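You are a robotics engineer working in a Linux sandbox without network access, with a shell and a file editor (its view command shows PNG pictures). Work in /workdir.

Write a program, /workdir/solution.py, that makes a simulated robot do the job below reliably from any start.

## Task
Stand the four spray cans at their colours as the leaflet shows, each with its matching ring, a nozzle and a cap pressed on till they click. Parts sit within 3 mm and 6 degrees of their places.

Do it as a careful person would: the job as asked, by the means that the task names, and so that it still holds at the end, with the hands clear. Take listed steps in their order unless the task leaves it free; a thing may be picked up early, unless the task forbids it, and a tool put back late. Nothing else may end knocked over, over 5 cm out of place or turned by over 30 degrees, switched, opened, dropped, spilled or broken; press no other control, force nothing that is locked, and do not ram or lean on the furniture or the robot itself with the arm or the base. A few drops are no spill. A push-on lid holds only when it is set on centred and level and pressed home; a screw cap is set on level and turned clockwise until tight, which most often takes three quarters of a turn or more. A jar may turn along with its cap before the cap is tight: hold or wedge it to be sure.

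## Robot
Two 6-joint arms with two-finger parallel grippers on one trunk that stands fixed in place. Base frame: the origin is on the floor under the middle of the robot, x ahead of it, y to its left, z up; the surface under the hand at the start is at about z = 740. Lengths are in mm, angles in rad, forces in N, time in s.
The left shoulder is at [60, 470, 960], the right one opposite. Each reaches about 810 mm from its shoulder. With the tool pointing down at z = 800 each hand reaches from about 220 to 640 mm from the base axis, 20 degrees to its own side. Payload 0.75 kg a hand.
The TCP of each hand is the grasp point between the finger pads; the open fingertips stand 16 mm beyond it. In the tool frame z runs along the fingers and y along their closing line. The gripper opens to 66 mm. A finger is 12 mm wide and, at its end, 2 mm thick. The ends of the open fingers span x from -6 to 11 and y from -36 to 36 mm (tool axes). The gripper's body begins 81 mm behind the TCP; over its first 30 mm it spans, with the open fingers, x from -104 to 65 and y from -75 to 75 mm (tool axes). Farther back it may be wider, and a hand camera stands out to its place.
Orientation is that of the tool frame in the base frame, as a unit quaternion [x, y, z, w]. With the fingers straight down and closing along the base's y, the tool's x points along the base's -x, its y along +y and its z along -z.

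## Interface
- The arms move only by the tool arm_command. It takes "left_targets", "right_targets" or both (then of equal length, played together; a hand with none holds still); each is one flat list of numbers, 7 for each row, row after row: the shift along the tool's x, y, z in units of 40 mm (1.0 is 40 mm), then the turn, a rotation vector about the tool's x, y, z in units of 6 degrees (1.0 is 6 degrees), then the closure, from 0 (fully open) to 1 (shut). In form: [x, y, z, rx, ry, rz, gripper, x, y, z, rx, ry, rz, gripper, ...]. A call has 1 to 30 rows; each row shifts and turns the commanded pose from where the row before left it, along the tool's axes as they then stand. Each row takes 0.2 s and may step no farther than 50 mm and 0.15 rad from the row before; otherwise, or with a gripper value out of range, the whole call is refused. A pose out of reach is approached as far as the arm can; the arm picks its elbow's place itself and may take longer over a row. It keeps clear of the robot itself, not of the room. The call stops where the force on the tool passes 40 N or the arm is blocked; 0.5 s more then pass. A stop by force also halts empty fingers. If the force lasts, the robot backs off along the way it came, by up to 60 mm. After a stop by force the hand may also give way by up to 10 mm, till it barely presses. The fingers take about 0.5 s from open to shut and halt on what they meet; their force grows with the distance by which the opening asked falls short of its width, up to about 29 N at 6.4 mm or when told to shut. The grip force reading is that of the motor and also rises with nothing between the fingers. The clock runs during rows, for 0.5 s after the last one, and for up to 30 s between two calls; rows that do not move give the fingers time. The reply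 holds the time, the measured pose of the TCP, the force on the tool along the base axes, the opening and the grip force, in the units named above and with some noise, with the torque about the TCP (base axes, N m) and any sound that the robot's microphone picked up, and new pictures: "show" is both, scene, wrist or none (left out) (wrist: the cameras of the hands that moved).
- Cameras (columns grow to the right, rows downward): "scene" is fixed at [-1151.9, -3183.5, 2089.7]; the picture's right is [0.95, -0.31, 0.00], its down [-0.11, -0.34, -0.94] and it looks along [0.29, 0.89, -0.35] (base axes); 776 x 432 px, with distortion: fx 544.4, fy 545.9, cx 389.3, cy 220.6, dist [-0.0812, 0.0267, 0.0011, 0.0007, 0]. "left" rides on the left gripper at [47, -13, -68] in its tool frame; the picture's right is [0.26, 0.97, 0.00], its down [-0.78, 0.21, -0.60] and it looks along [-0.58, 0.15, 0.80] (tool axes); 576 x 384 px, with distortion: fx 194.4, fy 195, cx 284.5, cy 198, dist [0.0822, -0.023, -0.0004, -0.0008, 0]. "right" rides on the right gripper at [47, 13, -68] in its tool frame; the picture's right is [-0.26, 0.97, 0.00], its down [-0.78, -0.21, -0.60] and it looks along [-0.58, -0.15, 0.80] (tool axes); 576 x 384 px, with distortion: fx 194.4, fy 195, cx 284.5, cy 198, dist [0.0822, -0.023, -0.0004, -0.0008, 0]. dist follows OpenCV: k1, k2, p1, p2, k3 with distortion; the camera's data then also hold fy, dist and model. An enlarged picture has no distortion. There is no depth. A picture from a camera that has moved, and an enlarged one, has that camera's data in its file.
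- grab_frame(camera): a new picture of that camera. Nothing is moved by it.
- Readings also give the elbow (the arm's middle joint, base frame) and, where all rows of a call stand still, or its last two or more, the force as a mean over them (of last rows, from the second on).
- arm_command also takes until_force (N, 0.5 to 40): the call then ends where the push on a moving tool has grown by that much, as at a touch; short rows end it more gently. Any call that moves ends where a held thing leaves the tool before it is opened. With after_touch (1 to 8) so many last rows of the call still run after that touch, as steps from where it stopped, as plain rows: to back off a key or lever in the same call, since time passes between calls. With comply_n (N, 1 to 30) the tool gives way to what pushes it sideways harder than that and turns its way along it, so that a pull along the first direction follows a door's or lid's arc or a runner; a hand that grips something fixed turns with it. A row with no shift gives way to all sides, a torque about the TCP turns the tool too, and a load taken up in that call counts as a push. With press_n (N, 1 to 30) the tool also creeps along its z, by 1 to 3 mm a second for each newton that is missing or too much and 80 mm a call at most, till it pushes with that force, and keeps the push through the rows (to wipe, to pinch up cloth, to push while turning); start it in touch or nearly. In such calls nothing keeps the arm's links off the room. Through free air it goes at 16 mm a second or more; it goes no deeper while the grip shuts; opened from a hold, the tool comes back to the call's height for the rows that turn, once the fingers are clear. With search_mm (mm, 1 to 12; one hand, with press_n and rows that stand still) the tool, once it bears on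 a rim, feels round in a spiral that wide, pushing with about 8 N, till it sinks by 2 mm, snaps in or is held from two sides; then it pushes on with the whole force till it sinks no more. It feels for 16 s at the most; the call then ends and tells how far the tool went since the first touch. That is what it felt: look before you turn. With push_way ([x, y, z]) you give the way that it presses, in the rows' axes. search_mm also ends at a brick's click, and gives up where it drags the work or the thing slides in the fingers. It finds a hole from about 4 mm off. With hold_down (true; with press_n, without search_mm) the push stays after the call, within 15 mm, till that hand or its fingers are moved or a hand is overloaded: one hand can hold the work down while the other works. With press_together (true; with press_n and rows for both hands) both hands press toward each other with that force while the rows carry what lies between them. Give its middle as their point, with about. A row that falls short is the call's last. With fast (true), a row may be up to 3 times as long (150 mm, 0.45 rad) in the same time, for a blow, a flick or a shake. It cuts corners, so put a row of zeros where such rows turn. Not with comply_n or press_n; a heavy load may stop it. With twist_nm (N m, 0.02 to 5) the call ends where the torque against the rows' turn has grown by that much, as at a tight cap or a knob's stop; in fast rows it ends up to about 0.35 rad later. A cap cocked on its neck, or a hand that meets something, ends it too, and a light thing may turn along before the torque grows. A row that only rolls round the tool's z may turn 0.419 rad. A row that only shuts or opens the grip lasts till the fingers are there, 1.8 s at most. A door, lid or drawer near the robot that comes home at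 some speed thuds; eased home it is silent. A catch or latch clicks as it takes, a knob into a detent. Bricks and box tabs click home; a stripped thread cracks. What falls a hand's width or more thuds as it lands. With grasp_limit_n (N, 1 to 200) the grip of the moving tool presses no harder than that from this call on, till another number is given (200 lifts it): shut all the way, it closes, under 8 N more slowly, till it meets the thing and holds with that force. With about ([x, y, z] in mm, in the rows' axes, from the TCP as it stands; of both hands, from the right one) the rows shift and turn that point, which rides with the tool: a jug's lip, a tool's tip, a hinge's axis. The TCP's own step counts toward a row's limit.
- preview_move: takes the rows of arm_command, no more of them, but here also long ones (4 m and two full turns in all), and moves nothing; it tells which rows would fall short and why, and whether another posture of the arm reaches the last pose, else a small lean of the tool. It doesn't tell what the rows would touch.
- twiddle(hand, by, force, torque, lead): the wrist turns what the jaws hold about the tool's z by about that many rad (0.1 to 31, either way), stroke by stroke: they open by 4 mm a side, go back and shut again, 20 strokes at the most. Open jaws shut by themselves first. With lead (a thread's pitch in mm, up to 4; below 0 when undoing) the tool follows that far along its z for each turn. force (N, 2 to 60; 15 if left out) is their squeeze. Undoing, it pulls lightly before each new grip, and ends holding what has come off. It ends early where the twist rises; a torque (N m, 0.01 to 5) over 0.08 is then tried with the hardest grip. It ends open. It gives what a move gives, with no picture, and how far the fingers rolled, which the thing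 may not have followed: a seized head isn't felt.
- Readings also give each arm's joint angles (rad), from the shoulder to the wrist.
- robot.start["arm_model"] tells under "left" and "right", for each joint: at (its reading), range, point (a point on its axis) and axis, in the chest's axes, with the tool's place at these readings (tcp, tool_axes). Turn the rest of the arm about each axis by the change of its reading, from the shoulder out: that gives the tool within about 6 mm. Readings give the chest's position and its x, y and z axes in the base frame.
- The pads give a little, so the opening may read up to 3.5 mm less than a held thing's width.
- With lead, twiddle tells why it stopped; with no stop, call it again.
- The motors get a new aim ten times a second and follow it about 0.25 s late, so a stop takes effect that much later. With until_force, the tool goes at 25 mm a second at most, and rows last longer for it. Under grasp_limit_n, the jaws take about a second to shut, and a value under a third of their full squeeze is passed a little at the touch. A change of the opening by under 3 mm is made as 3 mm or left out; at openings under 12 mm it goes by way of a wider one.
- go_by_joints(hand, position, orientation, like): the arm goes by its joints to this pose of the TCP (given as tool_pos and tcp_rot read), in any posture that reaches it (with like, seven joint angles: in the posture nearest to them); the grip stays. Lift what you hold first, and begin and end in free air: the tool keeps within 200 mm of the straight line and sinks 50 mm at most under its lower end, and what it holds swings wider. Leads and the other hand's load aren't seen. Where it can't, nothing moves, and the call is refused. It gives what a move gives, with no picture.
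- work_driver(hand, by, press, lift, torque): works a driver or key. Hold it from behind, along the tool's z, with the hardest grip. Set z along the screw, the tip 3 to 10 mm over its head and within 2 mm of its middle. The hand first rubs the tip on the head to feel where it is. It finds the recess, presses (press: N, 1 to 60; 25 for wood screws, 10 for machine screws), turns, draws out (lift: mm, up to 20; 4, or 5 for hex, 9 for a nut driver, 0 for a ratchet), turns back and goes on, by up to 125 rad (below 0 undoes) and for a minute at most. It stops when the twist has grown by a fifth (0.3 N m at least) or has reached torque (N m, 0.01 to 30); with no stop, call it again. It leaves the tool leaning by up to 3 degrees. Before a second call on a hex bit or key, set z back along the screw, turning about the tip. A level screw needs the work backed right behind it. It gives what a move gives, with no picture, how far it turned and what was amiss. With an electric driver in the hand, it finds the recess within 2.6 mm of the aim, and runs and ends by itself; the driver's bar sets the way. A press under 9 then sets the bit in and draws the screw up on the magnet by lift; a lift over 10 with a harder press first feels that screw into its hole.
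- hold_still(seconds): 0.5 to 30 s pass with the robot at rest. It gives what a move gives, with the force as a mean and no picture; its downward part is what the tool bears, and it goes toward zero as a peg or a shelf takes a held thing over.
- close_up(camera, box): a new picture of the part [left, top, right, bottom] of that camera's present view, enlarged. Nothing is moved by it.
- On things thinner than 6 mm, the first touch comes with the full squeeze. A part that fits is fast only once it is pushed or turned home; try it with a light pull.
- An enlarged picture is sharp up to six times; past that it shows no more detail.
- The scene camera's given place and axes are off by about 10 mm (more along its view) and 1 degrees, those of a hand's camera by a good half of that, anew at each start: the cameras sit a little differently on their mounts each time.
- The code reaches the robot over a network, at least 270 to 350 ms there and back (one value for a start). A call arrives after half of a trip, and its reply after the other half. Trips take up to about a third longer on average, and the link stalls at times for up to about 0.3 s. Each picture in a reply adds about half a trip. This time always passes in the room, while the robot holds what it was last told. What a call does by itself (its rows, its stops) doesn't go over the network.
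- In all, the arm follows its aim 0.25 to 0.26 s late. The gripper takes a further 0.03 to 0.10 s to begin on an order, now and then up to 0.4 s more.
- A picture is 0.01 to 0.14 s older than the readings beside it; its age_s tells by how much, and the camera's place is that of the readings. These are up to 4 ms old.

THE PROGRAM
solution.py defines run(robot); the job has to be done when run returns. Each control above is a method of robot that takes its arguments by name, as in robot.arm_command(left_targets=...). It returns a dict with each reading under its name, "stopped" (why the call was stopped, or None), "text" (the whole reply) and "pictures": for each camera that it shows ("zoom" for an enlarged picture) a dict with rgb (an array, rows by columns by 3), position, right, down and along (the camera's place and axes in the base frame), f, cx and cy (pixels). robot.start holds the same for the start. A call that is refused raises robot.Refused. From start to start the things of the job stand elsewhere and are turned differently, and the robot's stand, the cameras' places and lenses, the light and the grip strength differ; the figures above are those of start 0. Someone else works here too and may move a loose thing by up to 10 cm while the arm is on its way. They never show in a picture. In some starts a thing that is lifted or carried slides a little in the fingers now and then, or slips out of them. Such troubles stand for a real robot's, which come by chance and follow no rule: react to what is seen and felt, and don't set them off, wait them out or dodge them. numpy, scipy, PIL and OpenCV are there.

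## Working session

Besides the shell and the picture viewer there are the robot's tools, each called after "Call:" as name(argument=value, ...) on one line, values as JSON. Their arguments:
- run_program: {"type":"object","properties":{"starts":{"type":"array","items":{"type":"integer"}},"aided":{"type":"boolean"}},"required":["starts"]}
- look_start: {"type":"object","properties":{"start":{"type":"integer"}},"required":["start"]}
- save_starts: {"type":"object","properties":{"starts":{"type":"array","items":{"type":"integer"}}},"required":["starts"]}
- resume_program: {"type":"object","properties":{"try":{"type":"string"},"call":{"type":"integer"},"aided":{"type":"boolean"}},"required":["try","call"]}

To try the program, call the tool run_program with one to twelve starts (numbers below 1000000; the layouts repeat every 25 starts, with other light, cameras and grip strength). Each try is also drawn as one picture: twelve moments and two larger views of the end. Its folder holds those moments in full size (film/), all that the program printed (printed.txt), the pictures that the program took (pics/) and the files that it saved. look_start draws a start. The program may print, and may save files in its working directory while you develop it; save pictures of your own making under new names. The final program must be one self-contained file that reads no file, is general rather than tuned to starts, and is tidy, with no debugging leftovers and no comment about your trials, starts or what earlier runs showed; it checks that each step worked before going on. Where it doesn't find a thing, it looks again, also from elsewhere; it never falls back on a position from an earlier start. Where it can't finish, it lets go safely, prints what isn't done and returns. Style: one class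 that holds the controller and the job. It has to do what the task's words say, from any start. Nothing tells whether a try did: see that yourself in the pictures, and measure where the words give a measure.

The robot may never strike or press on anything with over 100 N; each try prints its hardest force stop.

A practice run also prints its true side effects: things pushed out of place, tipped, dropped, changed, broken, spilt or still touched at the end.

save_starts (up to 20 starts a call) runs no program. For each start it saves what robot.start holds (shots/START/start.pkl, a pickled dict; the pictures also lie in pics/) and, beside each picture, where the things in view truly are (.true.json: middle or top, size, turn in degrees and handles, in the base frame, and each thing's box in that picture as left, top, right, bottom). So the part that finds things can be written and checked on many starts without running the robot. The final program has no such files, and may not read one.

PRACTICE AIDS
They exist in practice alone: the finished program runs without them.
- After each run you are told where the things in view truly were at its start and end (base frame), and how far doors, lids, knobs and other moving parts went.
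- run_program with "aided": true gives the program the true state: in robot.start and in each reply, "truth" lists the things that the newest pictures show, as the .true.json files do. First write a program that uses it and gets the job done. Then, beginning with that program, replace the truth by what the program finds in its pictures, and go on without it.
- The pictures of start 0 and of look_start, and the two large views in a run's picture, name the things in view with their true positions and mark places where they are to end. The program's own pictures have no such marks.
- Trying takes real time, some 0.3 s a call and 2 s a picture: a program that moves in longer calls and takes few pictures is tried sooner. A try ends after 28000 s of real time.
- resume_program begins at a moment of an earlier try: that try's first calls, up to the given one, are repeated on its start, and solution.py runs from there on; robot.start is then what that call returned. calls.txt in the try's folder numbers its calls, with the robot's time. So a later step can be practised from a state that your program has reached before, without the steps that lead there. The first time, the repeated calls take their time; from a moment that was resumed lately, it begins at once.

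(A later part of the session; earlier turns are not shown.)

```bash
cd /workdir; for R in $(ls -d runs/* | tail -4); do echo $R; grep "calib\|missing\|PLAN\|  !\|searched\|Error\|REFUSED\|pick [gmt]\|delivered F" $R/log.txt | cut -c1-150 | grep -v "heard: snap" | head -50; done
```

```text
runs/013_start2
[50 t63] calib 0.6 
[50 t63] missing [] 
[50 t63] PLAN can yellow 2.89 left 50 0 280 [500.36 474.33 765.91] [510.22   6.94 759.37] True 
[66 t109] REFUSED swing [-0.66  0.61  0.93 -0.61  0.95  0.85] 
[82 t142] PLAN can red 1.44 left 32 290 290 [406.16 302.65 749.3 ] [ 300.   -100.    749.37] False 
[102 t181] PLAN can red 0.99 right 25 80 40 [ 300.   -100.    749.37] [516.32 -72.83 759.37] True 
[134 t235] PLAN can green 0.86 left 25 290 310 [545.62 317.14 749.03] [504.12  86.71 759.37] True 
[165 t288] PLAN can blue 2.76 left 56 0 300 [383.72 468.69 765.98] [498.02 166.47 759.37] True 
[181 t322] REFUSED swing [-0.46  0.4   1.95  1.32 -0.43 -0.99] 
[198 t356] PLAN ring yellow 6.44 left 38 290 310 [354.18 224.4  750.01] [510.29   7.18 867.05] True 
[214 t390] REFUSED swing [-0.47 -0.07  2.25 -0.81  0.61  1.35] 
[231 t425] PLAN ring red 5.49 right 25 60 40 [380.25  14.08 749.71] [516.59 -72.54 866.11] True 
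[258 t469] PLAN ring green 7.39 left 38 300 300 [ 376.27 -128.33  749.45] [504.55  86.7  867.16] True 
[288 t519] PLAN ring blue 4.48 left 5 310 320 [377.32  97.66 750.02] [499.28 167.15 866.48] True 
[318 t567] PLAN nozzle yellow 7.76 left 38 300 300 [331.72 -37.83 749.54] [510.08   7.13 887.22] True 
[350 t621] PLAN nozzle red 2.03 left 5 30 30 [302.72  22.65 749.92] [340.    40.   749.37] False 
[371 t661] PLAN nozzle red 6.24 right 25 40 40 [340.    40.   749.37] [516.67 -72.43 885.89] True 
[403 t714] PLAN nozzle green 6.98 left 25 340 340 [300.51  83.02 749.73] [504.32  86.91 886.84] True 
[436 t771] PLAN nozzle blue 5.95 left 5 350 350 [298.72 143.24 749.8 ] [498.86 167.19 886.46] True 
[463 t818] PLAN cap yellow 3.12 right 44 10 40 [ 422.39 -188.73  749.75] [510.07   7.2  878.57] True 
[474 t840] REFUSED swing [ 0.86  0.09  2.04 -0.91  0.59  1.36] 
[491 t875] PLAN cap red 2.62 right 25 50 40 [ 516.37 -208.62  749.35] [516.41 -72.34 877.5 ] True 
[517 t918] PLAN cap green 7.16 right 50 110 60 [ 511.99 -299.67  748.56] [503.79  87.13 878.15] True 
[545 t966] PLAN cap blue 0.32 right 5 20 60 [ 432.83 -346.53  745.57] [280.     0.   749.37] False 
[549 t973] pick gone 
[562 t991] searched [] 
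[562 t991] PLAN cap blue 0.37 right 5 20 60 [ 432.39 -347.02  745.27] [280.     0.   749.37] False 
[565 t997] pick gone 
[578 t1014] searched [] 
[578 t1014] PLAN cap blue 0.42 right 5 20 60 [ 432.81 -346.9   745.04] [280.     0.   749.37] False 
[581 t1022] pick gone 
[594 t1038] searched [] 
[594 t1038] PLAN cap blue 0.16 right 5 20 60 [ 431.89 -347.43  746.61] [280.     0.   749.37] False 
[597 t1046] pick gone 
[610 t1062] searched [] 
[610 t1062] PLAN cap blue 0.46 right 5 20 60 [ 432.76 -347.08  744.86] [280.     0.   749.37] False 
[613 t1069] pick gone 
[626 t1086] searched [] 
[626 t1086] PLAN cap blue 0.46 right 5 20 60 [ 432.5  -346.99  744.87] [280.     0.   749.37] False 
[629 t1094] pick gone 
[642 t1111] searched [] 
[642 t1111] PLAN cap blue 0.43 right 5 20 60 [ 432.51 -347.2   745.  ] [280.     0.   749.37] False 
[645 t1117] pick gone 
[658 t1134] searched [] 
[658 t1134] PLAN cap blue 0.2 right 5 20 60 [ 432.09 -346.88  746.3 ] [280.     0.   749.37] False 
[661 t1141] pick gone 
[674 t1158] searched [] 
[674 t1158] PLAN cap blue 0.52 right 5 20 60 [ 432.92 -347.14  744.61] [280.     0.   749.37] False 
[677 t1166] pick gone 
[690 t1182] searched [] 
runs/013_start34
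[50 t64] calib 0.6 
[50 t64] missing [] 
[50 t64] PLAN can yellow 2.18 left 38 280 130 [458.65 272.93 746.56] [503.5   -9.54 755.39] True 
[82 t131] PLAN can red 1.37 left 25 40 120 [326.49 155.47 746.01] [502.95  70.46 755.39] True 
[111 t182] PLAN can green 0.25 left 15 300 120 [513.78 166.25 745.81] [300.   120.   745.39] False 
[131 t220] PLAN can green 1.16 right 32 250 220 [300.   120.   745.39] [504.06 -89.53 755.39] True 
[164 t276] PLAN can blue 0.02 left 5 320 120 [327.94 236.42 746.29] [300.   120.   745.39] False 
[184 t315] PLAN can blue 1.45 right 32 250 240 [300.   120.   745.39] [ 504.61 -169.53  755.39] True 
[216 t370] PLAN ring yellow 6.09 right 32 60 230 [388.17  75.63 746.12] [504.46  -8.93 862.05] True 
[248 t422] PLAN ring red 5.78 left 32 300 140 [389.27 -91.07 746.38] [504.08  70.42 862.06] True 
[331 t562] delivered False 
[332 t562] PLAN ring red 6.71 left 25 300 140 [502.37  71.83 863.35] [502.95  72.   861.8 ] True 
[359 t605] PLAN ring green 5.86 right 25 340 220 [ 337.47 -253.82  746.59] [504.04 -89.08 862.73] True 
[393 t663] PLAN ring blue 4.67 right 15 50 210 [388.86  -7.51 746.08] [ 504.76 -169.39  862.47] True 
[425 t716] PLAN nozzle yellow 7.6 right 38 210 210 [311.58 -20.49 746.35] [503.32 -10.06 882.41] True 
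[454 t765] PLAN nozzle red 5.99 left 25 150 150 [311.28  39.8  746.22] [502.71  72.17 881.91] True 
[481 t811] PLAN nozzle green 6.13 right 25 200 200 [311.85 -80.57 746.22] [503.75 -88.72 882.56] True 
[508 t856] PLAN nozzle blue 4.98 right 5 230 230 [ 312.35 -140.65  746.16] [ 504.38 -168.96  882.18] True 
[534 t899] PLAN cap yellow 3.28 right 38 80 230 [ 547.7  -294.61  745.15] [503.27  -9.39 873.29] True 
[569 t960] PLAN cap red 6.18 right 44 0 240 [ 438.7  -293.    745.56] [502.08  71.82 873.47] True 
[579 t980] REFUSED swing [ 0.64 -0.04  2.21 -0.96  0.51  1.39] 
[600 t1022] PLAN cap green 2.51 right 25 60 220 [ 461.24 -398.19  745.5 ] [503.9  -89.24 873.64] True 
[628 t1069] PLAN cap blue 1.79 right 15 300 220 [ 537.15 -469.07  736.95] [ 503.77 -169.2   873.87] True 
runs/013_start7
[50 t64] calib 0.59 
[50 t64] missing [] 
[50 t64] PLAN can green 5.46 left 62 270 160 [591.62 280.91 743.48] [603.95   9.72 755.28] True 
[64 t100] REFUSED swing [-0.82  0.83  0.94  0.93  0.54 -1.09] 
[81 t139] PLAN can blue 2.78 left 38 60 120 [439.81 390.44 745.11] [ 400.   -100.    745.28] False 
[104 t183] PLAN can blue 3.15 right 44 300 220 [ 400.   -100.    745.28] [605.14 -70.27 755.28] True 
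[137 t241] PLAN can yellow 2.73 left 50 340 120 [519.92 483.29 736.68] [602.76  89.71 755.28] True 
[151 t270] REFUSED swing [ 0.2   0.19  2.18 -1.57  0.4   1.95] 
[169 t309] PLAN can red 1.32 left 32 10 150 [460.48 256.69 745.06] [601.56 169.7  755.28] True 
[198 t359] PLAN ring green 2.48 right 5 40 220 [ 466.7  -119.33  746.73] [ 400.   -120.    745.28] False 
[217 t395] PLAN ring green 10.54 left 50 140 130 [ 400.   -120.    745.28] [604.99   9.67 862.14] True 
[243 t442] PLAN ring blue 9.27 right 44 60 220 [488.21  90.61 746.07] [605.82 -69.36 861.7 ] True 
[276 t499] PLAN ring yellow 7.36 left 44 300 150 [487.25 172.89 745.77] [603.73  87.88 861.56] True 
[286 t520] REFUSED swing [-0.46  0.26  1.83 -0.84  0.53  1.21] 
[308 t564] PLAN ring red 5.3 left 32 310 150 [489.02   7.5  746.86] [603.5  170.44 861.19] True 
[339 t614] PLAN nozzle green 1.53 left 5 120 120 [413.95  40.43 746.12] [380.    40.   745.28] False 
[360 t650] PLAN nozzle green 11.06 left 50 150 150 [412.67 -42.31 746.78] [604.52   8.75 880.89] True 
[393 t707] PLAN nozzle blue 7.94 right 44 210 210 [411.31  76.87 745.93] [605.94 -69.39 881.57] True 
[423 t759] PLAN nozzle yellow 8.18 left 44 160 160 [410.65 136.52 745.76] [604.25  90.26 880.9 ] True 
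[434 t781] REFUSED swing [-0.93  0.16  1.98  0.91  0.51 -1.3 ] 
[454 t820] PLAN nozzle red 6.86 left 32 160 160 [380.    40.   745.28] [603.38 170.3  880.68] True 
[485 t872] PLAN cap green 10.33 right 50 50 220 [ 650.37 -165.25  745.31] [604.96  10.24 872.67] True 
[514 t925] PLAN cap blue 4.23 right 44 300 220 [ 501.14 -221.56  746.28] [606.29 -69.34 872.7 ] True 
[540 t971] PLAN cap yellow 0.02 right 5 20 230 [ 560.05 -290.82  745.87] [400.   -80.   745.28] False 
[561 t1008] PLAN cap yellow 3.33 left 44 150 140 [400.   -80.   745.28] [604.08  90.17 872.33] True 
[588 t1056] PLAN cap red 1.02 right 15 10 230 [ 621.24 -356.15  739.93] [440.   -40.   745.28] False 
[593 t1065] pick gone 
[606 t1082] searched [] 
[606 t1082] PLAN cap red 1.14 right 15 10 230 [ 621.31 -357.08  739.56] [440.   -40.   745.28] False 
[609 t1088] pick gone 
[622 t1104] searched [] 
[622 t1104] PLAN cap red 1.07 right 15 10 230 [ 621.25 -356.92  739.76] [440.   -40.   745.28] False 
[625 t1110] pick gone 
[638 t1126] searched [] 
[638 t1126] PLAN cap red 1.08 right 15 10 230 [ 621.13 -356.99  739.75] [440.   -40.   745.28] False 
[641 t1132] pick gone 
[654 t1148] searched [] 
[654 t1148] PLAN cap red 1.15 right 15 10 230 [ 621.22 -356.92  739.51] [440.   -40.   745.28] False 
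[657 t1154] pick gone 
[670 t1170] searched [] 
[670 t1170] PLAN cap red 1.04 right 15 10 230 [ 620.87 -356.66  739.87] [440.   -40.   745.28] False 
[673 t1176] pick gone 
[686 t1192] searched [] 
[686 t1192] PLAN cap red 1.12 right 15 10 230 [ 621.31 -356.92  739.63] [440.   -40.   745.28] False 
[689 t1198] pick gone 
[702 t1214] searched [] 
[702 t1214] PLAN cap red 1.07 right 15 10 230 [ 621.16 -356.87  739.78] [440.   -40.   745.28] False 
[705 t1220] pick gone 
[718 t1236] searched [] 
[718 t1236] PLAN cap red 1.06 right 15 10 230 [ 621.2  -356.88  739.81] [440.   -40.   745.28] False 
runs/013_start8
[50 t64] calib 0.63 
[50 t64] missing [] 
[50 t64] PLAN can yellow 3.45 left 56 0 160 [573.49 367.64 766.85] [549.5   -7.6  760.66] True 
[56 t95] REFUSED swing [ 0.18  0.55  1.17 -0.59  1.5  -1.42] 
[65 t117] REFUSED swing [-0.9   0.7   0.91  0.7   0.75 -0.88] 
[84 t155] PLAN can red 1.44 left 32 0 140 [468.85 198.29 749.58] [549.    72.4  760.66] True 
[114 t205] PLAN can green 1.86 left 38 350 100 [611.62 201.35 745.5 ] [420.    80.   750.66] False 
[134 t243] PLAN can green 1.73 right 38 240 230 [420.    80.   750.66] [550.01 -87.6  760.66] True 
[172 t307] PLAN can blue 2.68 left 56 0 150 [458.11 384.1  766.72] [340.    80.   750.66] False 
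[183 t330] REFUSED swing [-1.15  0.29  2.14 -1.29 -0.54  0.86] 
[193 t353] PLAN can blue 0.76 right 32 240 220 [340.    80.   750.66] [ 550.51 -167.6   760.66] True 
[226 t411] PLAN ring yellow 8.38 left 44 290 130 [391.44 149.61 749.35] [548.2   -6.38 867.  ] True 
[236 t432] REFUSED swing [-0.58  0.1   2.06 -0.94  0.53  1.36] 
[258 t475] PLAN ring red 6.91 left 38 300 140 [435.3  -89.12 750.96] [548.99  73.53 866.82] True 
[288 t524] PLAN ring green 6.56 right 32 80 220 [ 431.8  -194.    750.93] [549.48 -86.83 867.65] True 
[316 t572] PLAN ring blue 5.82 right 25 50 210 [435.03  -5.54 749.98] [ 550.22 -166.55  867.67] True 
[344 t616] PLAN nozzle yellow 10.37 left 44 150 150 [376.71  16.68 749.49] [548.53  -6.63 886.5 ] True 
[374 t669] PLAN nozzle red 7.25 left 32 150 150 [357.85 -18.55 749.98] [548.88  73.83 886.71] True 
[402 t714] PLAN nozzle green 7.41 right 32 200 200 [358.06 -78.67 750.21] [549.54 -86.7  887.2 ] True 
[432 t765] PLAN nozzle blue 6.35 right 15 210 210 [ 358.49 -138.69  749.94] [ 550.05 -166.45  887.08] True 
[461 t812] PLAN cap yellow 4.35 right 44 310 220 [ 488.44 -284.49  750.77] [548.36  -6.87 878.11] True 
[489 t860] PLAN cap red 3.83 right 44 0 260 [ 625.47 -287.32  751.05] [340.   -80.   750.66] False 
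[502 t887] REFUSED swing [ 0.78  0.51  2.06 -1.36 -0.43  0.86] 
[513 t913] PLAN cap red 2.57 left 32 130 140 [340.   -80.   750.66] [548.71  73.78 877.63] True 
[539 t959] PLAN cap green 3.07 right 32 70 220 [ 477.84 -351.48  750.61] [549.48 -87.03 878.35] True 
[567 t1007] PLAN cap blue 2.28 right 25 340 210 [ 558.32 -391.16  750.6 ] [ 550.28 -165.97  878.32] True 
```

```bash
cd /workdir && ls && wc -l src/*.py dev/*.py && cat mk.sh && cat src/a_head.py src/a_shapes.py src/stations.py
```

```text
__pycache__
dev
lay.py
mk.sh
mont.py
pics
runs
shots
solution.py
src
start0
    28 src/a_head.py
    46 src/a_shapes.py
    28 src/b_geo.py
   123 src/b_pics.py
   286 src/c_arm.py
    67 src/d_fit.py
   122 src/e_find.py
   137 src/f_plan.py
   210 src/g_handle.py
    92 src/h_job.py
     6 src/stations.py
    49 dev/base.py
    45 dev/cal.py
    28 dev/e1.py
    40 dev/e2.py
    13 dev/e3.py
     4 dev/e4.py
    29 dev/ex1.py
    42 dev/ex2.py
    24 dev/ex3.py
    19 dev/fing.py
    38 dev/fitf.py
    53 dev/fitm.py
    43 dev/harness.py
    25 dev/kin.py
    21 dev/lib.py
    28 dev/off.py
    32 dev/prof.py
    75 dev/sfm.py
    12 dev/t1.py
    15 dev/t2.py
    22 dev/t3.py
    11 dev/t4.py
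     8 dev/t5.py
    23 dev/t6.py
     7 dev/t7.py
     8 dev/vis.py
  1859 total
#!/bin/bash
cd /workdir; cat src/a_*.py src/stations.py src/b_*.py src/[c-y]_*.py dev/harness.py "$@" > solution.py; python3 -m py_compile solution.py
"""Stand four spray cans in their stand and press a ring, a nozzle and a cap on each."""
from types import SimpleNamespace

import cv2
import numpy as np
from scipy.spatial import ConvexHull
from scipy.spatial.transform import Rotation

HANDS = ("left", "right")
SIDE = {"left": 1, "right": -1}
UP = np.array([0.0, 0.0, 1.0])

# Arm (mm, rad). Joints: waist, shoulder, elbow, forearm roll, wrist pitch, wrist roll.
UPPER_ARM = np.array([59.55, 0.0, 300.0])
FOREARM, WRIST_TO_TCP = 300.0, 199.7
FRICTION = np.radians([0.2, 1.05, 0.5, 0.2, 0.33, 0.3])
CREEP_TIME = np.array([1.0, 30.0, 5.0, 1.5, 1.5, 1.0])
SAG = np.array([0.0, 0.32, 0.18, 1.5, 0.7, 0.0]) * 1e-2
CALIBRATION_SPREAD = np.r_[np.radians([1, 0.6, 0.8, 2, 2, 2]), 6, 6, 8, np.radians([0.6] * 3)]

# Outline of one finger in the tool frame, y counted from its inner face.
FINGER = np.array([[0, 0, 16.5], [11, 0, 16.5], [0, 2.5, 16.5], [11, 2.5, 16.5], [25, -1, -48],
                   [25, 26, -45], [-27, -1, -52], [-27, 24, -52], [24, 27, -64], [-27, -1, -75]], float)
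FINGER_FACES = ConvexHull(FINGER).equations
JOINT_LOW, JOINT_HIGH = np.array([-2.0, -1.6, 0.1, -2.0, -1.6, -2.8]), np.array([2.0, 1.12, 2.9, 2.0, 2.05, 2.8])
LEANS = (5, 15, 25, 32, 38, 44, 50, 56, 62, 70)
HEADINGS = tuple(range(0, 360, 10))
PARKING = np.array([290.0, 480.0, 1040.0])

# Turned shapes, from their underside up: solid bands (inner radius, outer radius, bottom, top)
# and the circles (radius, height) that show as edges.
BANDS = {
    "can": [(0, 25.8, 0, 106.3), (0, 20, 106.3, 111), (0, 16.2, 116.2, 124.2), (0, 15, 111, 125), (0, 2, 125, 131)],
    "ring": [(19, 25.9, 0, 8), (16.6, 23.4, 8, 9.6), (16.6, 20.9, 9.6, 11.2)],
    "nozzle": [(0, 7.5, 0, 13.8), (0, 6.5, 13.8, 14.9)],
    "cap": [(0, 18.6, 0, 28.4), (0, 17.1, 28.4, 30)],
    "socket": [(26.6, 31, 0, 20.6), (28.4, 30.5, 20.6, 22.4)],
}
CIRCLES = {
    "can": [(25.8, 0), (25.8, 24.6), (25.8, 67.6), (25.8, 101.8), (25.8, 106.3), (21.8, 106.3), (16, 116.2),
            (16.2, 124.2), (14.9, 125.1), (2, 130.6)],
    "ring": [(25.9, 0), (25.9, 8), (20.9, 11.2), (16.6, 11.2), (16.6, 5.5)],
    "nozzle": [(7.5, 0), (7.5, 13.8), (6.5, 14.9)],
    "cap": [(18.6, 0), (18.6, 28.4), (17.1, 30)],
    "socket": [(26.6, 20.6), (31, 22)],
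}
RADIUS = {kind: bands[0][1] for kind, bands in BANDS.items()}
HEIGHT = {kind: bands[-1][3] for kind, bands in BANDS.items()}
COLOURS = ("red", "yellow", "green", "blue")
WOOD = np.array([205.0, 180.0, 135.0])
TABLE_TOP, BOARD_THICKNESS, PLATE_THICKNESS = 740.0, 8.0, 10.0
SOCKET_PITCH, TAG_TO_SOCKET, CAN_BAND_HEIGHT = 80.0, 44.0, 46.0

# The map of the table seen from above: its cell size and the x and y of its cells.
CELL = 2.0
MAP = np.dstack(np.meshgrid(np.arange(190, 790, CELL), np.arange(-660, 700, CELL), indexing="ij"))

# How each kind of part is handled, in the leaflet's order (mm, N):
#   pad, height  the point of the pads (tool frame) that goes on the part's axis, and how far above its underside
#   rise, slack  how far over this grasp the hand looks at the part, and how much it may miss the grasp's height
#   seat         how high the part's underside ends above that of the socket or can that takes it
#   overlap, aim how far above the seat the two first meet, and how well they have to be in line there
#   click        how far above the seat the part rests before it is pressed, and forces, the pushes then tried
HANDLING = {
    "can": SimpleNamespace(pad=(4, 0, 0), height=80, rise=78, slack=3.0, seat=0.0, overlap=22.5, aim=1.2),
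    "ring": SimpleNamespace(pad=(7, 0, 12.5), height=6.5, rise=26, slack=1.0, seat=105.8, overlap=19.5, aim=1.2,
                            click=2.5, forces=(12, 20, 27, 32, 37, 42)),
    "nozzle": SimpleNamespace(pad=(7, 0, 12.5), height=9, rise=26, slack=1.3, seat=125.5, overlap=5.5, aim=0.7,
                              click=4.0, forces=(8, 12, 16, 20, 25, 30)),
    "cap": SimpleNamespace(pad=(5, 0, 7), height=20, rise=36, slack=2.5, seat=117.0, overlap=23.5, aim=1.2,
                           click=3.0, forces=(12, 18, 24, 30, 36, 42)),
}
CAN_MASS = 0.2
OUTLET = np.array([7.9, 0.0, 10.3])

# Viewing stations of the left hand (mirrored for the right): x, y, z, heading, lean, roll.
STATIONS = [(330, 500, 1010, 0, -12, 15), (470, 520, 990, -10, -20, 0), (400, 420, 1010, -20, 5, 45),
            (500, 330, 1000, -20, -15, -10), (300, 330, 970, -70, 25, -75), (400, 250, 1000, -30, 0, -30),
            (500, 200, 990, 0, 35, 20), (430, 130, 980, -35, -5, 5), (470, 50, 960, -65, 45, -20),
            (330, 60, 980, -20, 5, -20), (270, 160, 1020, 25, 25, 45), (240, 330, 990, -40, 10, 30)]
```

```bash
cd /workdir && cat src/b_geo.py src/b_pics.py
```

```text
def rot_y(angle):
    c, s = np.cos(angle), np.sin(angle)
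    return np.array([[c, 0, s], [0, 1, 0], [-s, 0, c]])


def rot_z(angle):
    c, s = np.cos(angle), np.sin(angle)
    return np.array([[c, -s, 0], [s, c, 0], [0, 0, 1]])


def turn(vector):
    return Rotation.from_rotvec(vector).as_matrix()


def turn_between(a, b):
    """Rotation vector, in the base frame, that takes orientation a to b."""
    return Rotation.from_matrix(b @ a.T).as_rotvec()


def unit(v):
    return v / np.maximum(np.linalg.norm(v, axis=-1, keepdims=True), 1e-9)


def tool_axes(heading, lean, roll=0.0):
    """Tool orientation with the fingers leaning from straight down toward a heading (degrees)."""
    return rot_z(np.radians(heading)) @ rot_y(np.radians(180 - lean)) @ rot_z(np.radians(roll))
def edge_field(rgb):
    """Edges as vectors at twice their angle, about 1 long whatever the contrast."""
    soft = cv2.GaussianBlur(np.sqrt(rgb.astype(np.float32)), (0, 0), 0.8)
    gx, gy = cv2.Sobel(soft, -1, 1, 0), cv2.Sobel(soft, -1, 0, 1)
    add = np.ones((1, 3), np.float32)
    along, across = cv2.transform(gx * gx - gy * gy, add), cv2.transform(2 * gx * gy, add)
    strength = np.sqrt(cv2.magnitude(along, across)) + 1e-3
    level = 2 * strength * (cv2.GaussianBlur(strength, (0, 0), 3) + max(np.median(strength[::4, ::4]), 0.3))
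    return np.dstack([along / level, across / level])


def sample(image, pixels):
    flat = np.asarray(pixels, np.float32).reshape(-1, pixels.shape[-2], 2)
    return cv2.remap(image, flat, None, cv2.INTER_LINEAR).reshape(pixels.shape[:-1] + image.shape[2:])


def hidden_by(thing, points, eye):
    """Which points the thing hides from the eye."""
    start = (points - thing.base) @ thing.axes
    way = (eye - thing.base) @ thing.axes - start
    nearest = -(start[:, :2] * way[:, :2]).sum(1) / ((way[:, :2] ** 2).sum(1) + 1e-9)
    hidden = np.zeros(len(points), bool)
    for inner, outer, bottom, top in BANDS[thing.kind]:
        ends = (np.array([[bottom + 0.2], [top - 0.2]]) - start[:, 2]) / (way[:, 2] + 1e-9)
        first, last = np.clip(np.sort(ends, axis=0), 0, 1)
        radii = [np.linalg.norm(start[:, :2] + t[:, None] * way[:, :2], axis=1)
                 for t in (np.clip(nearest, first, last), first, last)]
        hidden |= (last > first) & (radii[0] < outer - 0.3) & (np.maximum(radii[1], radii[2]) > inner + 0.3)
    return hidden


def outline(thing, eye, step=2.0):
    """Points on the edges that the thing shows to the eye, and the directions of these edges."""
    points, tangents = [], []
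    for radius, height in CIRCLES[thing.kind]:
        angle = np.linspace(0, 2 * np.pi, int(np.clip(2 * np.pi * radius / step, 10, 64)), endpoint=False)
        points.append(np.c_[radius * np.cos(angle), radius * np.sin(angle), np.full(len(angle), height)])
        tangents.append(np.c_[-np.sin(angle), np.cos(angle), 0 * angle])
    x, y, _ = (eye - thing.base) @ thing.axes
    for _, radius, bottom, top in BANDS[thing.kind]:
        if 5 < top - bottom and radius < np.hypot(x, y) and any(abs(radius - r) < 0.01 for r, _ in CIRCLES[thing.kind]):
            height = np.linspace(bottom, top, int(np.clip((top - bottom) / step * 1.5, 4, 30)) + 2)[1:-1]
            for side in (1, -1):
                angle = np.arctan2(y, x) + side * np.arccos(radius / np.hypot(x, y))
                points.append(radius * np.array([np.cos(angle), np.sin(angle), 0]) + np.outer(height, UP))
                tangents.append(np.tile(UP, (len(height), 1)))
    points, tangents = thing.base + np.vstack(points) @ thing.axes.T, np.vstack(tangents) @ thing.axes.T
    shown = ~hidden_by(thing, points, eye)
    return points[shown], tangents[shown]


def make_thing(kind, base, axes=np.eye(3), colour=None):
    return SimpleNamespace(kind=kind, base=np.array(base, float), axes=axes, colour=colour, done=False)


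def middle(thing):
    return thing.base + thing.axes[:, 2] * HEIGHT[thing.kind] / 2


def freedoms(shifts=(), turns=()):
    """The ways a thing may lie off its expected pose, as rows of a shift (mm) and a turn (rad)."""
    return np.array([np.r_[s, 0, 0, 0] for s in shifts] + [np.r_[0, 0, 0, t] for t in turns], float)


def ramp(value, low, high):
    return np.clip((value - low) / (high - low), 0, 1)


def tints(rgb, wood):
    """How much each pixel has of each colour that matters, from 0 to 1, judged against the board's wood."""
    r, g, b = np.moveaxis(rgb * (WOOD / wood), -1, 0)
    top = np.maximum(np.maximum(r, g), b)
    scale = np.maximum(top, 70)
    return {"red": ramp((r - np.maximum(g, b)) / scale, 0.25, 0.42),
            "yellow": ramp((np.minimum(r, g) - b) / scale, 0.36, 0.48),
            "green": ramp((g - np.maximum(r, b)) / scale, 0.1, 0.25),
            "blue": ramp((b - np.maximum(r, g)) / scale, 0.14, 0.26),
            "white": ramp(b, 155, 195), "dark": ramp(top, 95, 70),
            "wood": ramp((r - b) / scale, 0.12, 0.2)}


def spots(mask, patch, surround, count):
    """The places on the map where the mask best fills one range of radii and leaves another empty."""
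    radius = np.hypot(*np.mgrid[-30:31, -30:31]) * CELL
    inside, outside = ((low <= radius) & (radius <= high) for low, high in (patch, surround))
    match = cv2.filter2D(mask.astype(np.float32), -1, inside / inside.sum() - outside / outside.sum())
    found = []
    while len(found) < count and match.max() > 0.2:
        found.append(MAP[np.unravel_index(match.argmax(), match.shape)])
        match[np.linalg.norm(MAP - found[-1], axis=2) < 1.5 * patch[1] + 5] = 0
    return found


def blobs(mask):
    """The map points of each connected patch of the mask, largest first."""
    _, labels, stats, _ = cv2.connectedComponentsWithStats((mask > 0.5).astype(np.uint8))
    order = np.argsort(-stats[1:, cv2.CC_STAT_AREA])[:12] + 1
    return [MAP[labels == label] for label in order]


def make_slab(centre, heading, size):
    return SimpleNamespace(centre=np.array(centre, float), axes=rot_z(heading), half=np.array(size) / 2)


def slab_distance(slab, points):
    beyond = np.abs((points - slab.centre) @ slab.axes) - slab.half
    return np.linalg.norm(np.maximum(beyond, 0), axis=-1) + np.minimum(beyond.max(-1), 0)


def thing_distance(thing, points):
    local = (points - thing.base) @ thing.axes
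    radius, height = np.hypot(local[..., 0], local[..., 1]), local[..., 2]
    return np.min([np.hypot(np.maximum(radius - outer, 0), np.maximum(np.abs(height - top / 2) - top / 2, 0))
                   for _, outer, _, top in BANDS[thing.kind][::2]], axis=0)


def hull_points(kind):
    """Points round a part, in its own frame."""
    angle = np.linspace(0, 2 * np.pi, 12, endpoint=False)
    return np.vstack([np.c_[outer * np.cos(angle), outer * np.sin(angle), np.full(12, z)]
                      for _, outer, bottom, top in BANDS[kind] for z in (bottom, top)])
```

```bash
cd /workdir && cat src/c_arm.py src/d_fit.py
```

```text
class SprayCanJob:
    """Two-arm controller and the assembly job."""

    def __init__(self, robot):
        self.robot = robot
        self.state = dict(robot.start)
        chest = np.array(self.state["chest position"]).round()
        self.shoulder = {h: chest + self.state["arm_model"][h]["point"][1] for h in HANDS}
        self.errors = {h: np.zeros(12) for h in HANDS}
        self.mount = {}
        self.aim = {h: self.read_pose(h) for h in HANDS}
        self.closure = {h: 0.0 for h in HANDS}
        self.load = {h: 0.0 for h in HANDS}
        self.held = {h: None for h in HANDS}
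        self.hand_shapes = {(h, kind): self.hand_points(h, self.opening(kind)) for h in HANDS for kind in HANDLING}
        self.clicks, self.parked = 0, set()
        self.things, self.sockets, self.slabs = [], {}, {}
        self.wood = self.table = self.to_tags = None

    def note(self, *words):
        pass

    # ------------------------------------------------------------------ kinematics

    def links(self, hand, q):
        """Elbow, wrist, TCP and tool axes at the joint angles q."""
        axes = rot_z(q[0]) @ rot_y(q[1])
        elbow = self.shoulder[hand] + axes @ UPPER_ARM
        axes = axes @ rot_y(q[2])
        wrist = elbow + axes[:, 2] * FOREARM
        axes = axes @ rot_z(q[3]) @ rot_y(q[4]) @ rot_z(q[5])
        return elbow, wrist, wrist + axes[:, 2] * WRIST_TO_TCP, axes

    def forward(self, hand, q):
        return self.links(hand, q)[2:]

    def inverse(self, hand, position, axes, near=None):
        """Elbow-up joint angles for a pose, with the forearm rolled least or most like near."""
        w = position - axes[:, 2] * WRIST_TO_TCP - self.shoulder[hand]
        upper, crank = np.linalg.norm(UPPER_ARM), np.arctan2(UPPER_ARM[0], UPPER_ARM[2])
        bend = np.arccos(np.clip((w @ w - upper ** 2 - FOREARM ** 2) / (2 * upper * FOREARM), -1, 1))
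        waist = np.arctan2(w[1], w[0])
        pitch = np.arctan2(np.hypot(w[0], w[1]), w[2])
        pitch -= np.arctan2(FOREARM * np.sin(bend), upper + FOREARM * np.cos(bend))
        m = (rot_z(waist) @ rot_y(pitch + bend)).T @ axes
        roll = 0.0 if near is None else near[3]
        s = 1.0 if m[0, 2] * np.cos(roll) + m[1, 2] * np.sin(roll) >= 0 else -1.0
        return np.array([waist, pitch - crank, bend + crank, np.arctan2(s * m[1, 2], s * m[0, 2]),
                         s * np.arccos(np.clip(m[2, 2], -1, 1)), np.arctan2(s * m[2, 1], -s * m[2, 0])])

    def reach(self, hand, position, axes):
        return np.linalg.norm(position - axes[:, 2] * WRIST_TO_TCP - self.shoulder[hand])

    def sag(self, hand, q):
        """How far each joint gives under the weight of the arm and its load."""
        elbow, wrist, tcp, axes = self.links(hand, q)
        shoulder, fore = self.shoulder[hand], unit(wrist - elbow)
        across = rot_z(q[0])[:, 1]
        masses = [(0.79, shoulder + 0.65 * (elbow - shoulder)), (0.73, elbow + 0.63 * (wrist - elbow)),
                  (0.7, wrist + axes @ [-12, 0, 85]), (self.load[hand], tcp)]
        hinges = [(shoulder, across, 0), (elbow, across, 1), (wrist, fore, 2),
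                  (wrist, unit(np.cross(fore, axes[:, 2])), 2)]
        torque = [sum(m * 0.00981 * np.cross(UP, c - p) @ axis for m, c in masses[first:])
                  for p, axis, first in hinges]
        return SAG * np.r_[0, torque, 0]

    def read_pose(self, hand):
        return (np.array(self.state[hand + "_tool_pos"], float),
                Rotation.from_quat(self.state[hand + "_tcp_rot"]).as_matrix())

    def read_joints(self, hand):
        s = -SIDE[hand]
        return np.delete(self.state[hand + "_joint angles"], 2) * [s, 1, 1, s, 1, s]

    def corrected(self, hand, q, position, axes, offsets):
        """The true pose of the tool where the motors read the joint angles q and the given pose."""
        (read_at, read_axes), (true_at, true_axes) = self.forward(hand, q), self.forward(hand, q + offsets)
        return position + true_at - read_at, true_axes @ read_axes.T @ axes

    def pose(self, hand):
        return self.corrected(hand, self.read_joints(hand), *self.read_pose(hand), self.errors[hand][:6])

    def joints(self, hand):
        return self.inverse(hand, *self.pose(hand), near=self.read_joints(hand))

    def width(self, hand):
        return self.state[hand + "_width"]

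    # ------------------------------------------------------------------ motion

    def call(self, name, **arguments):
        reply = getattr(self.robot, name)(**arguments)
        self.state.update(reply)
        self.clicks += any(word in line for line in reply["text"].splitlines() if line.startswith("heard")
                           for word in ("snap", "click"))
        return reply

    def motor_pose(self, hand, q):
        """The pose to command so that the arm comes to rest at the true joint angles q."""
        return self.forward(hand, q - self.errors[hand][:6] - self.sag(hand, q))

    def send(self, hand, poses):
        """Command a series of motor poses, one row or more for each; False if it was stopped."""
        rows = []
        for position, axes in poses:
            here, facing = self.aim[hand]
            shift, spin = position - here, facing.T @ turn_between(facing, axes)
            count = int(max(np.linalg.norm(shift) / 48, np.linalg.norm(spin) / 0.145)) + 1
            for i in range(count):
                step = (facing @ turn(spin * i / count)).T @ shift / count
                rows.append(np.r_[step / 40, spin / count / np.radians(6), self.closure[hand]])
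            self.aim[hand] = position, axes
        for first in range(0, len(rows), 30):
            targets = {hand + "_targets": np.ravel(rows[first:first + 30]).tolist()}
            if self.call("arm_command", **targets)["stopped"]:
                self.aim[hand] = self.read_pose(hand)
                return False
        return True

    def swing(self, hand, q):
        """Go to the true joint angles q with all joints turning evenly; False if it was stopped."""
        position, axes = self.motor_pose(hand, q)
        s = -SIDE[hand]
        try:
            reply = self.call("go_by_joints", hand=hand, position=position.tolist(),
                              orientation=Rotation.from_matrix(axes).as_quat().tolist(),
                              like=np.insert(q * [s, 1, 1, s, 1, s], 2, 0.0).tolist())
        except self.robot.Refused:
            self.note("REFUSED swing", q)
            start = self.joints(hand)
            return self.follow(hand, np.linspace(start, q, int(np.abs(q - start).max() / 0.06) + 2)[1:])
        self.aim[hand] = self.read_pose(hand) if reply["stopped"] else (position, axes)
        return not reply["stopped"]

    def follow(self, hand, path):
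        """Run through true joint angles, a row for each, leading each joint by its friction."""
        aims, last = [], self.joints(hand)
        for q in path:
            speed = (q - last) / (0.2 * (1 + 3 * (len(path) == 1)))
            aims.append(q + np.clip(speed * (CREEP_TIME - 0.2), -FRICTION, FRICTION))
            last = q
        aims += [aims[-1]] * 3 + [last]
        return self.send(hand, [self.motor_pose(hand, q) for q in aims])

    def line(self, hand, position, axes, pace=10.0):
        """Go to a pose along a straight line."""
        here, facing = self.pose(hand)
        spin = turn_between(facing, axes)
        count = int(max(np.linalg.norm(position - here), 200 * np.linalg.norm(spin)) / pace) + 1
        path = [self.joints(hand)]
        for t in np.arange(1, count + 1) / count:
            path.append(self.inverse(hand, here + t * (position - here), turn(t * spin) @ facing, path[-1]))
        return self.follow(hand, path[1:])

    def settle(self, hand, position, axes, across=1.0, up=1.5, tries=8):
        """Go to a pose and correct till the readings are that near to it."""
        trim = np.zeros(3)
        for _ in range(tries):
            if not self.line(hand, position + trim, axes):
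                return False
            miss = position - self.pose(hand)[0]
            if np.hypot(*miss[:2]) < across and abs(miss[2]) < up:
                break
            trim = np.clip(trim + 0.3 * miss, -4, 4)
        return True

    def grip(self, hand, closure, rows=4):
        self.closure[hand] = closure
        return self.send(hand, [self.aim[hand]] * rows)

    # ------------------------------------------------------------------ pictures

    def make_view(self, hand, picture):
        """An undistorted picture together with the joint readings at which it was taken."""
        axes = Rotation.from_matrix(np.c_[picture["right"], picture["down"], picture["along"]]).as_matrix()
        if hand not in self.mount:
            position, tool = self.read_pose(hand)
            self.mount[hand] = tool.T @ (picture["position"] - position), tool.T @ axes
        tool = axes @ self.mount[hand][1].T
        read = self.read_joints(hand), picture["position"] - tool @ self.mount[hand][0], tool
        rgb, f, centre = np.asarray(picture["rgb"]), picture["f"], (picture["cx"], picture["cy"])
        seen = np.ones(rgb.shape[:2], np.uint8)
        if "dist" in picture:
            lens = np.array([[f, 0, centre[0]], [0, picture["fy"], centre[1]], [0, 0, 1]])
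            ideal = np.array([[f, 0, centre[0]], [0, f, centre[1]], [0, 0, 1]])
            maps = cv2.initUndistortRectifyMap(lens, np.array(picture["dist"], float), None, ideal,
                                               rgb.shape[1::-1], cv2.CV_32FC1)
            rgb, seen = cv2.remap(rgb, *maps, cv2.INTER_CUBIC), cv2.remap(seen, *maps, cv2.INTER_NEAREST)
        view = SimpleNamespace(hand=hand, read=read, rgb=rgb, f=f, centre=np.array(centre),
                               inside=cv2.erode(seen, np.ones((7, 7), np.uint8), borderValue=0), width=self.width(hand))
        self.place_view(view)
        return view

    def camera_pose(self, view, errors):
        position, tool = self.corrected(view.hand, *view.read, errors[:6])
        offset, axes = self.mount[view.hand]
        return position + tool @ (offset + errors[6:9]), tool @ turn(errors[9:]) @ axes

    def place_view(self, view):
        """Work out the view's true pose and which of its pixels the fingers leave free."""
        errors = self.errors[view.hand]
        view.origin, view.axes = self.camera_pose(view, errors)
        view.tcp, view.tool = self.corrected(view.hand, *view.read, errors[:6])
        view.free = view.inside.copy()
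        for side in (1, -1):
            finger = (FINGER + [0, view.width / 2, 0]) * [1, side, 1]
            outline = self.project(view, view.tcp + finger @ view.tool.T)
            cv2.fillConvexPoly(view.free, cv2.convexHull(outline.astype(np.int32)), 0)
        view.free = cv2.erode(view.free, np.ones((5, 5), np.uint8))

    @staticmethod
    def project(view, points):
        local = (points - view.origin) @ view.axes
        return view.centre + view.f * local[..., :2] / np.maximum(local[..., 2:], 2.0)

    def look(self, hand):
        return self.make_view(hand, self.call("grab_frame", camera=hand)["pictures"][hand])

    def look_closely(self, hand, points):
        """An enlarged picture that just holds the given points."""
        lens = self.robot.start["pictures"][hand]
        size = np.array(lens["rgb"].shape[1::-1])
        here = SimpleNamespace(hand=hand, read=(self.read_joints(hand), *self.read_pose(hand)))
        origin, axes = self.camera_pose(here, self.errors[hand])
        local = (np.asarray(points) - origin) @ axes
        ray = local[:, :2] / np.maximum(local[:, 2:], 2.0)
        spread = np.minimum((ray ** 2).sum(1, keepdims=True), 2.5)
        pixels = ray * (1 + lens["dist"][0] * spread + lens["dist"][1] * spread ** 2) * lens["f"]
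        pixels = np.clip(pixels + [lens["cx"], lens["cy"]], 0, size)
        half = size / 2 * np.clip((np.ptp(pixels, axis=0) / size).max(), 0.2, 1.0)
        middle = np.clip((pixels.min(0) + pixels.max(0)) / 2, half, size - half)
        box = np.r_[middle - half, middle + half].round().astype(int).tolist()
        return self.make_view(hand, self.call("close_up", camera=hand, box=box)["pictures"]["zoom"])

    # ------------------------------------------------------------------ calibration

    @staticmethod
    def match_views(views):
        """Pairs of rays that show the same feature, with the numbers of their two views."""
        sift = cv2.SIFT_create(1500, contrastThreshold=0.02, enable_precise_upscale=True)
        found = []
        for view in views:
            keys, looks = sift.detectAndCompute(cv2.cvtColor(view.rgb, cv2.COLOR_RGB2GRAY), view.free)
            rays = (np.array([key.pt for key in keys]) - view.centre) / view.f
            found.append((np.c_[rays, np.ones(len(rays))], np.sqrt(looks / looks.sum(1, keepdims=True))))
        pairs = []
        for i, (rays_i, looks_i) in enumerate(found):
            for j, (rays_j, looks_j) in enumerate(found[:i]):
                alike = looks_i @ looks_j.T
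                rows, best = np.arange(len(alike)), alike.argmax(1)
                top = alike[rows, best]
                good = (alike.max(0)[best] <= top) & (np.linalg.norm(rays_i - rays_j[best], axis=1) > 0.02)
                alike[rows, best] = 0
                good &= 1 - top < 0.5 * (1 - alike.max(1))
                pairs.append(np.c_[np.tile([i, j], (good.sum(), 1)), rays_i[good], rays_j[best[good]]])
        pairs = np.vstack(pairs)
        return pairs[:, 0].astype(int), pairs[:, 1].astype(int), pairs[:, 2:5], pairs[:, 5:]

    def calibrate(self, views):
        """Fit joint offsets and camera mounts so that matching rays meet; the share that do is returned."""
        first, second, rays_a, rays_b = self.match_views(views)

        def misses(x):
            errors = dict(zip(HANDS, x.reshape(2, 12) * CALIBRATION_SPREAD))
            origin, axes = map(np.array, zip(*[self.camera_pose(v, errors[v.hand]) for v in views]))
            a = np.einsum("nij,nj->ni", axes[first], rays_a)
            b = np.einsum("nij,nj->ni", axes[second], rays_b)
            base = origin[first] - origin[second]
            plane_a, plane_b = np.cross(base, a), np.cross(base, b)
            slope = np.c_[np.einsum("nji,nj->ni", axes[second], plane_a)[:, :2],
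                          np.einsum("nji,nj->ni", axes[first], plane_b)[:, :2]]
            return views[0].f * (plane_a * b).sum(1) / np.linalg.norm(slope, axis=1)

        x = np.zeros(24)
        for scale in (24, 16, 8, 4, 2, 1, 0.5, 0.5, 0.5, 0.4, 0.4, 0.4):
            miss = misses(x)
            slopes = np.array([(misses(x + 1e-3 * step) - miss) * 1e3 for step in np.eye(24)])
            weight = 1 / (1 + (miss / scale) ** 2) ** 2 / max(scale, 0.8) ** 2
            x -= np.linalg.solve(slopes * weight @ slopes.T + np.eye(24), slopes @ (weight * miss) + x)
        self.errors = dict(zip(HANDS, x.reshape(2, 12) * CALIBRATION_SPREAD))
        for view in views:
            self.place_view(view)
        return np.mean(np.abs(misses(x)) < 0.7)


    # ------------------------------------------------------------------ fitting shapes to pictures

    @staticmethod
    def behind_fingers(view, points):
        hidden = np.zeros(len(points), bool)
        for side in (1, -1):
            local = ((np.vstack([view.origin, points]) - view.tcp) @ view.tool) * [1, side, 1] - [0, view.width / 2, 0]
            outside = local @ FINGER_FACES[:, :3].T + FINGER_FACES[:, 3] - 0.3
            slope = outside[1:] - outside[0]
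            crossing = -outside[0] / np.where(slope == 0, 1e-9, slope)
            hidden |= np.where(slope < 0, crossing, 0).max(1) < np.where(slope < 0, 1, crossing).min(1)
        return hidden

    def visible_edges(self, things, view, others):
        """Edge points of the things that the view can show, with their doubled angles in the picture."""
        points, tangents = map(np.vstack, zip(*[outline(thing, view.origin) for thing in things]))
        pixels = self.project(view, points)
        shown = (sample(view.inside, pixels) > 0) & ((points - view.origin) @ view.axes[:, 2] > 20)
        shown &= ~self.behind_fingers(view, points)
        for other in others:
            if shown.any():
                shown[shown] = ~hidden_by(other, points[shown], view.origin)
        dx, dy = unit(self.project(view, points + 0.1 * tangents) - pixels)[shown].T
        return points[shown], np.c_[dy * dy - dx * dx, -2 * dx * dy].astype(np.float32)

    def fit(self, things, views, ways, others=(), tries=2500, pivot=None):
        """Move the things as one body, within the given ways, till their edges match the views best.

        Returns how well they then match: near 0 by chance, 0.3 and more where the things are there."""
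        random = np.random.default_rng(0)
        pivot = np.mean([middle(thing) for thing in things], axis=0) if pivot is None else pivot
        poses = [(thing.base - pivot, thing.axes) for thing in things]
        for view in views:
            if not hasattr(view, "edges"):
                view.edges = edge_field(view.rgb) * view.inside[..., None]
        guesses = random.uniform(-1, 1, (tries, len(ways)))
        guesses[0] = 0
        shift, spin, match = np.zeros(3), np.eye(3), np.zeros(1)
        for blur in (1.0, 0.6, 0.3, 0.15, 0.0):
            layers = []
            for view in views:
                points, angles = self.visible_edges(things, view, others)
                if len(points) >= 8:
                    size = blur * view.f / np.linalg.norm(pivot - view.origin)
                    field = cv2.GaussianBlur(view.edges, (0, 0), size) if size > 0.4 else view.edges
                    layers.append((view, (points - pivot - shift) @ spin, angles, field))
            if not layers:
                return 0.0
            for _ in range(3):
                moves = guesses @ ways
                spins, match = turn(moves[:, 3:]), 0
                for view, points, angles, field in layers:
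                    local = points.astype(np.float32) @ (spins.transpose(0, 2, 1) @ view.axes).astype(np.float32)
                    local += ((pivot + moves[:, :3] - view.origin) @ view.axes)[:, None]
                    pixels = local[..., :2] * (view.f / np.maximum(local[..., 2:], 2)) + view.centre.astype(np.float32)
                    match = match + sample(field, pixels).reshape(len(moves), -1) @ angles.ravel()
                match = match / sum(len(layer[1]) for layer in layers)
                order = np.argsort(-match + 0.03 * match.max() * (guesses ** 2).sum(1))
                shift, spin, match = moves[order[0], :3], spins[order[0]], match[order]
                best = guesses[order[:24]]
                a, b, c = best[random.integers(0, len(best), (3, 160))]
                jitter = random.normal(size=a.shape) * random.uniform(size=(len(a), 1)) * (0.02 + 0.15 * blur)
                guesses = np.vstack([best, np.clip(a + (b - c) * random.uniform(size=(len(a), 1)) + jitter, -1.3, 1.3)])
            for thing, (offset, axes) in zip(things, poses):
                thing.base, thing.axes = pivot + shift + spin @ offset, spin @ axes
        return float(match[0])
```

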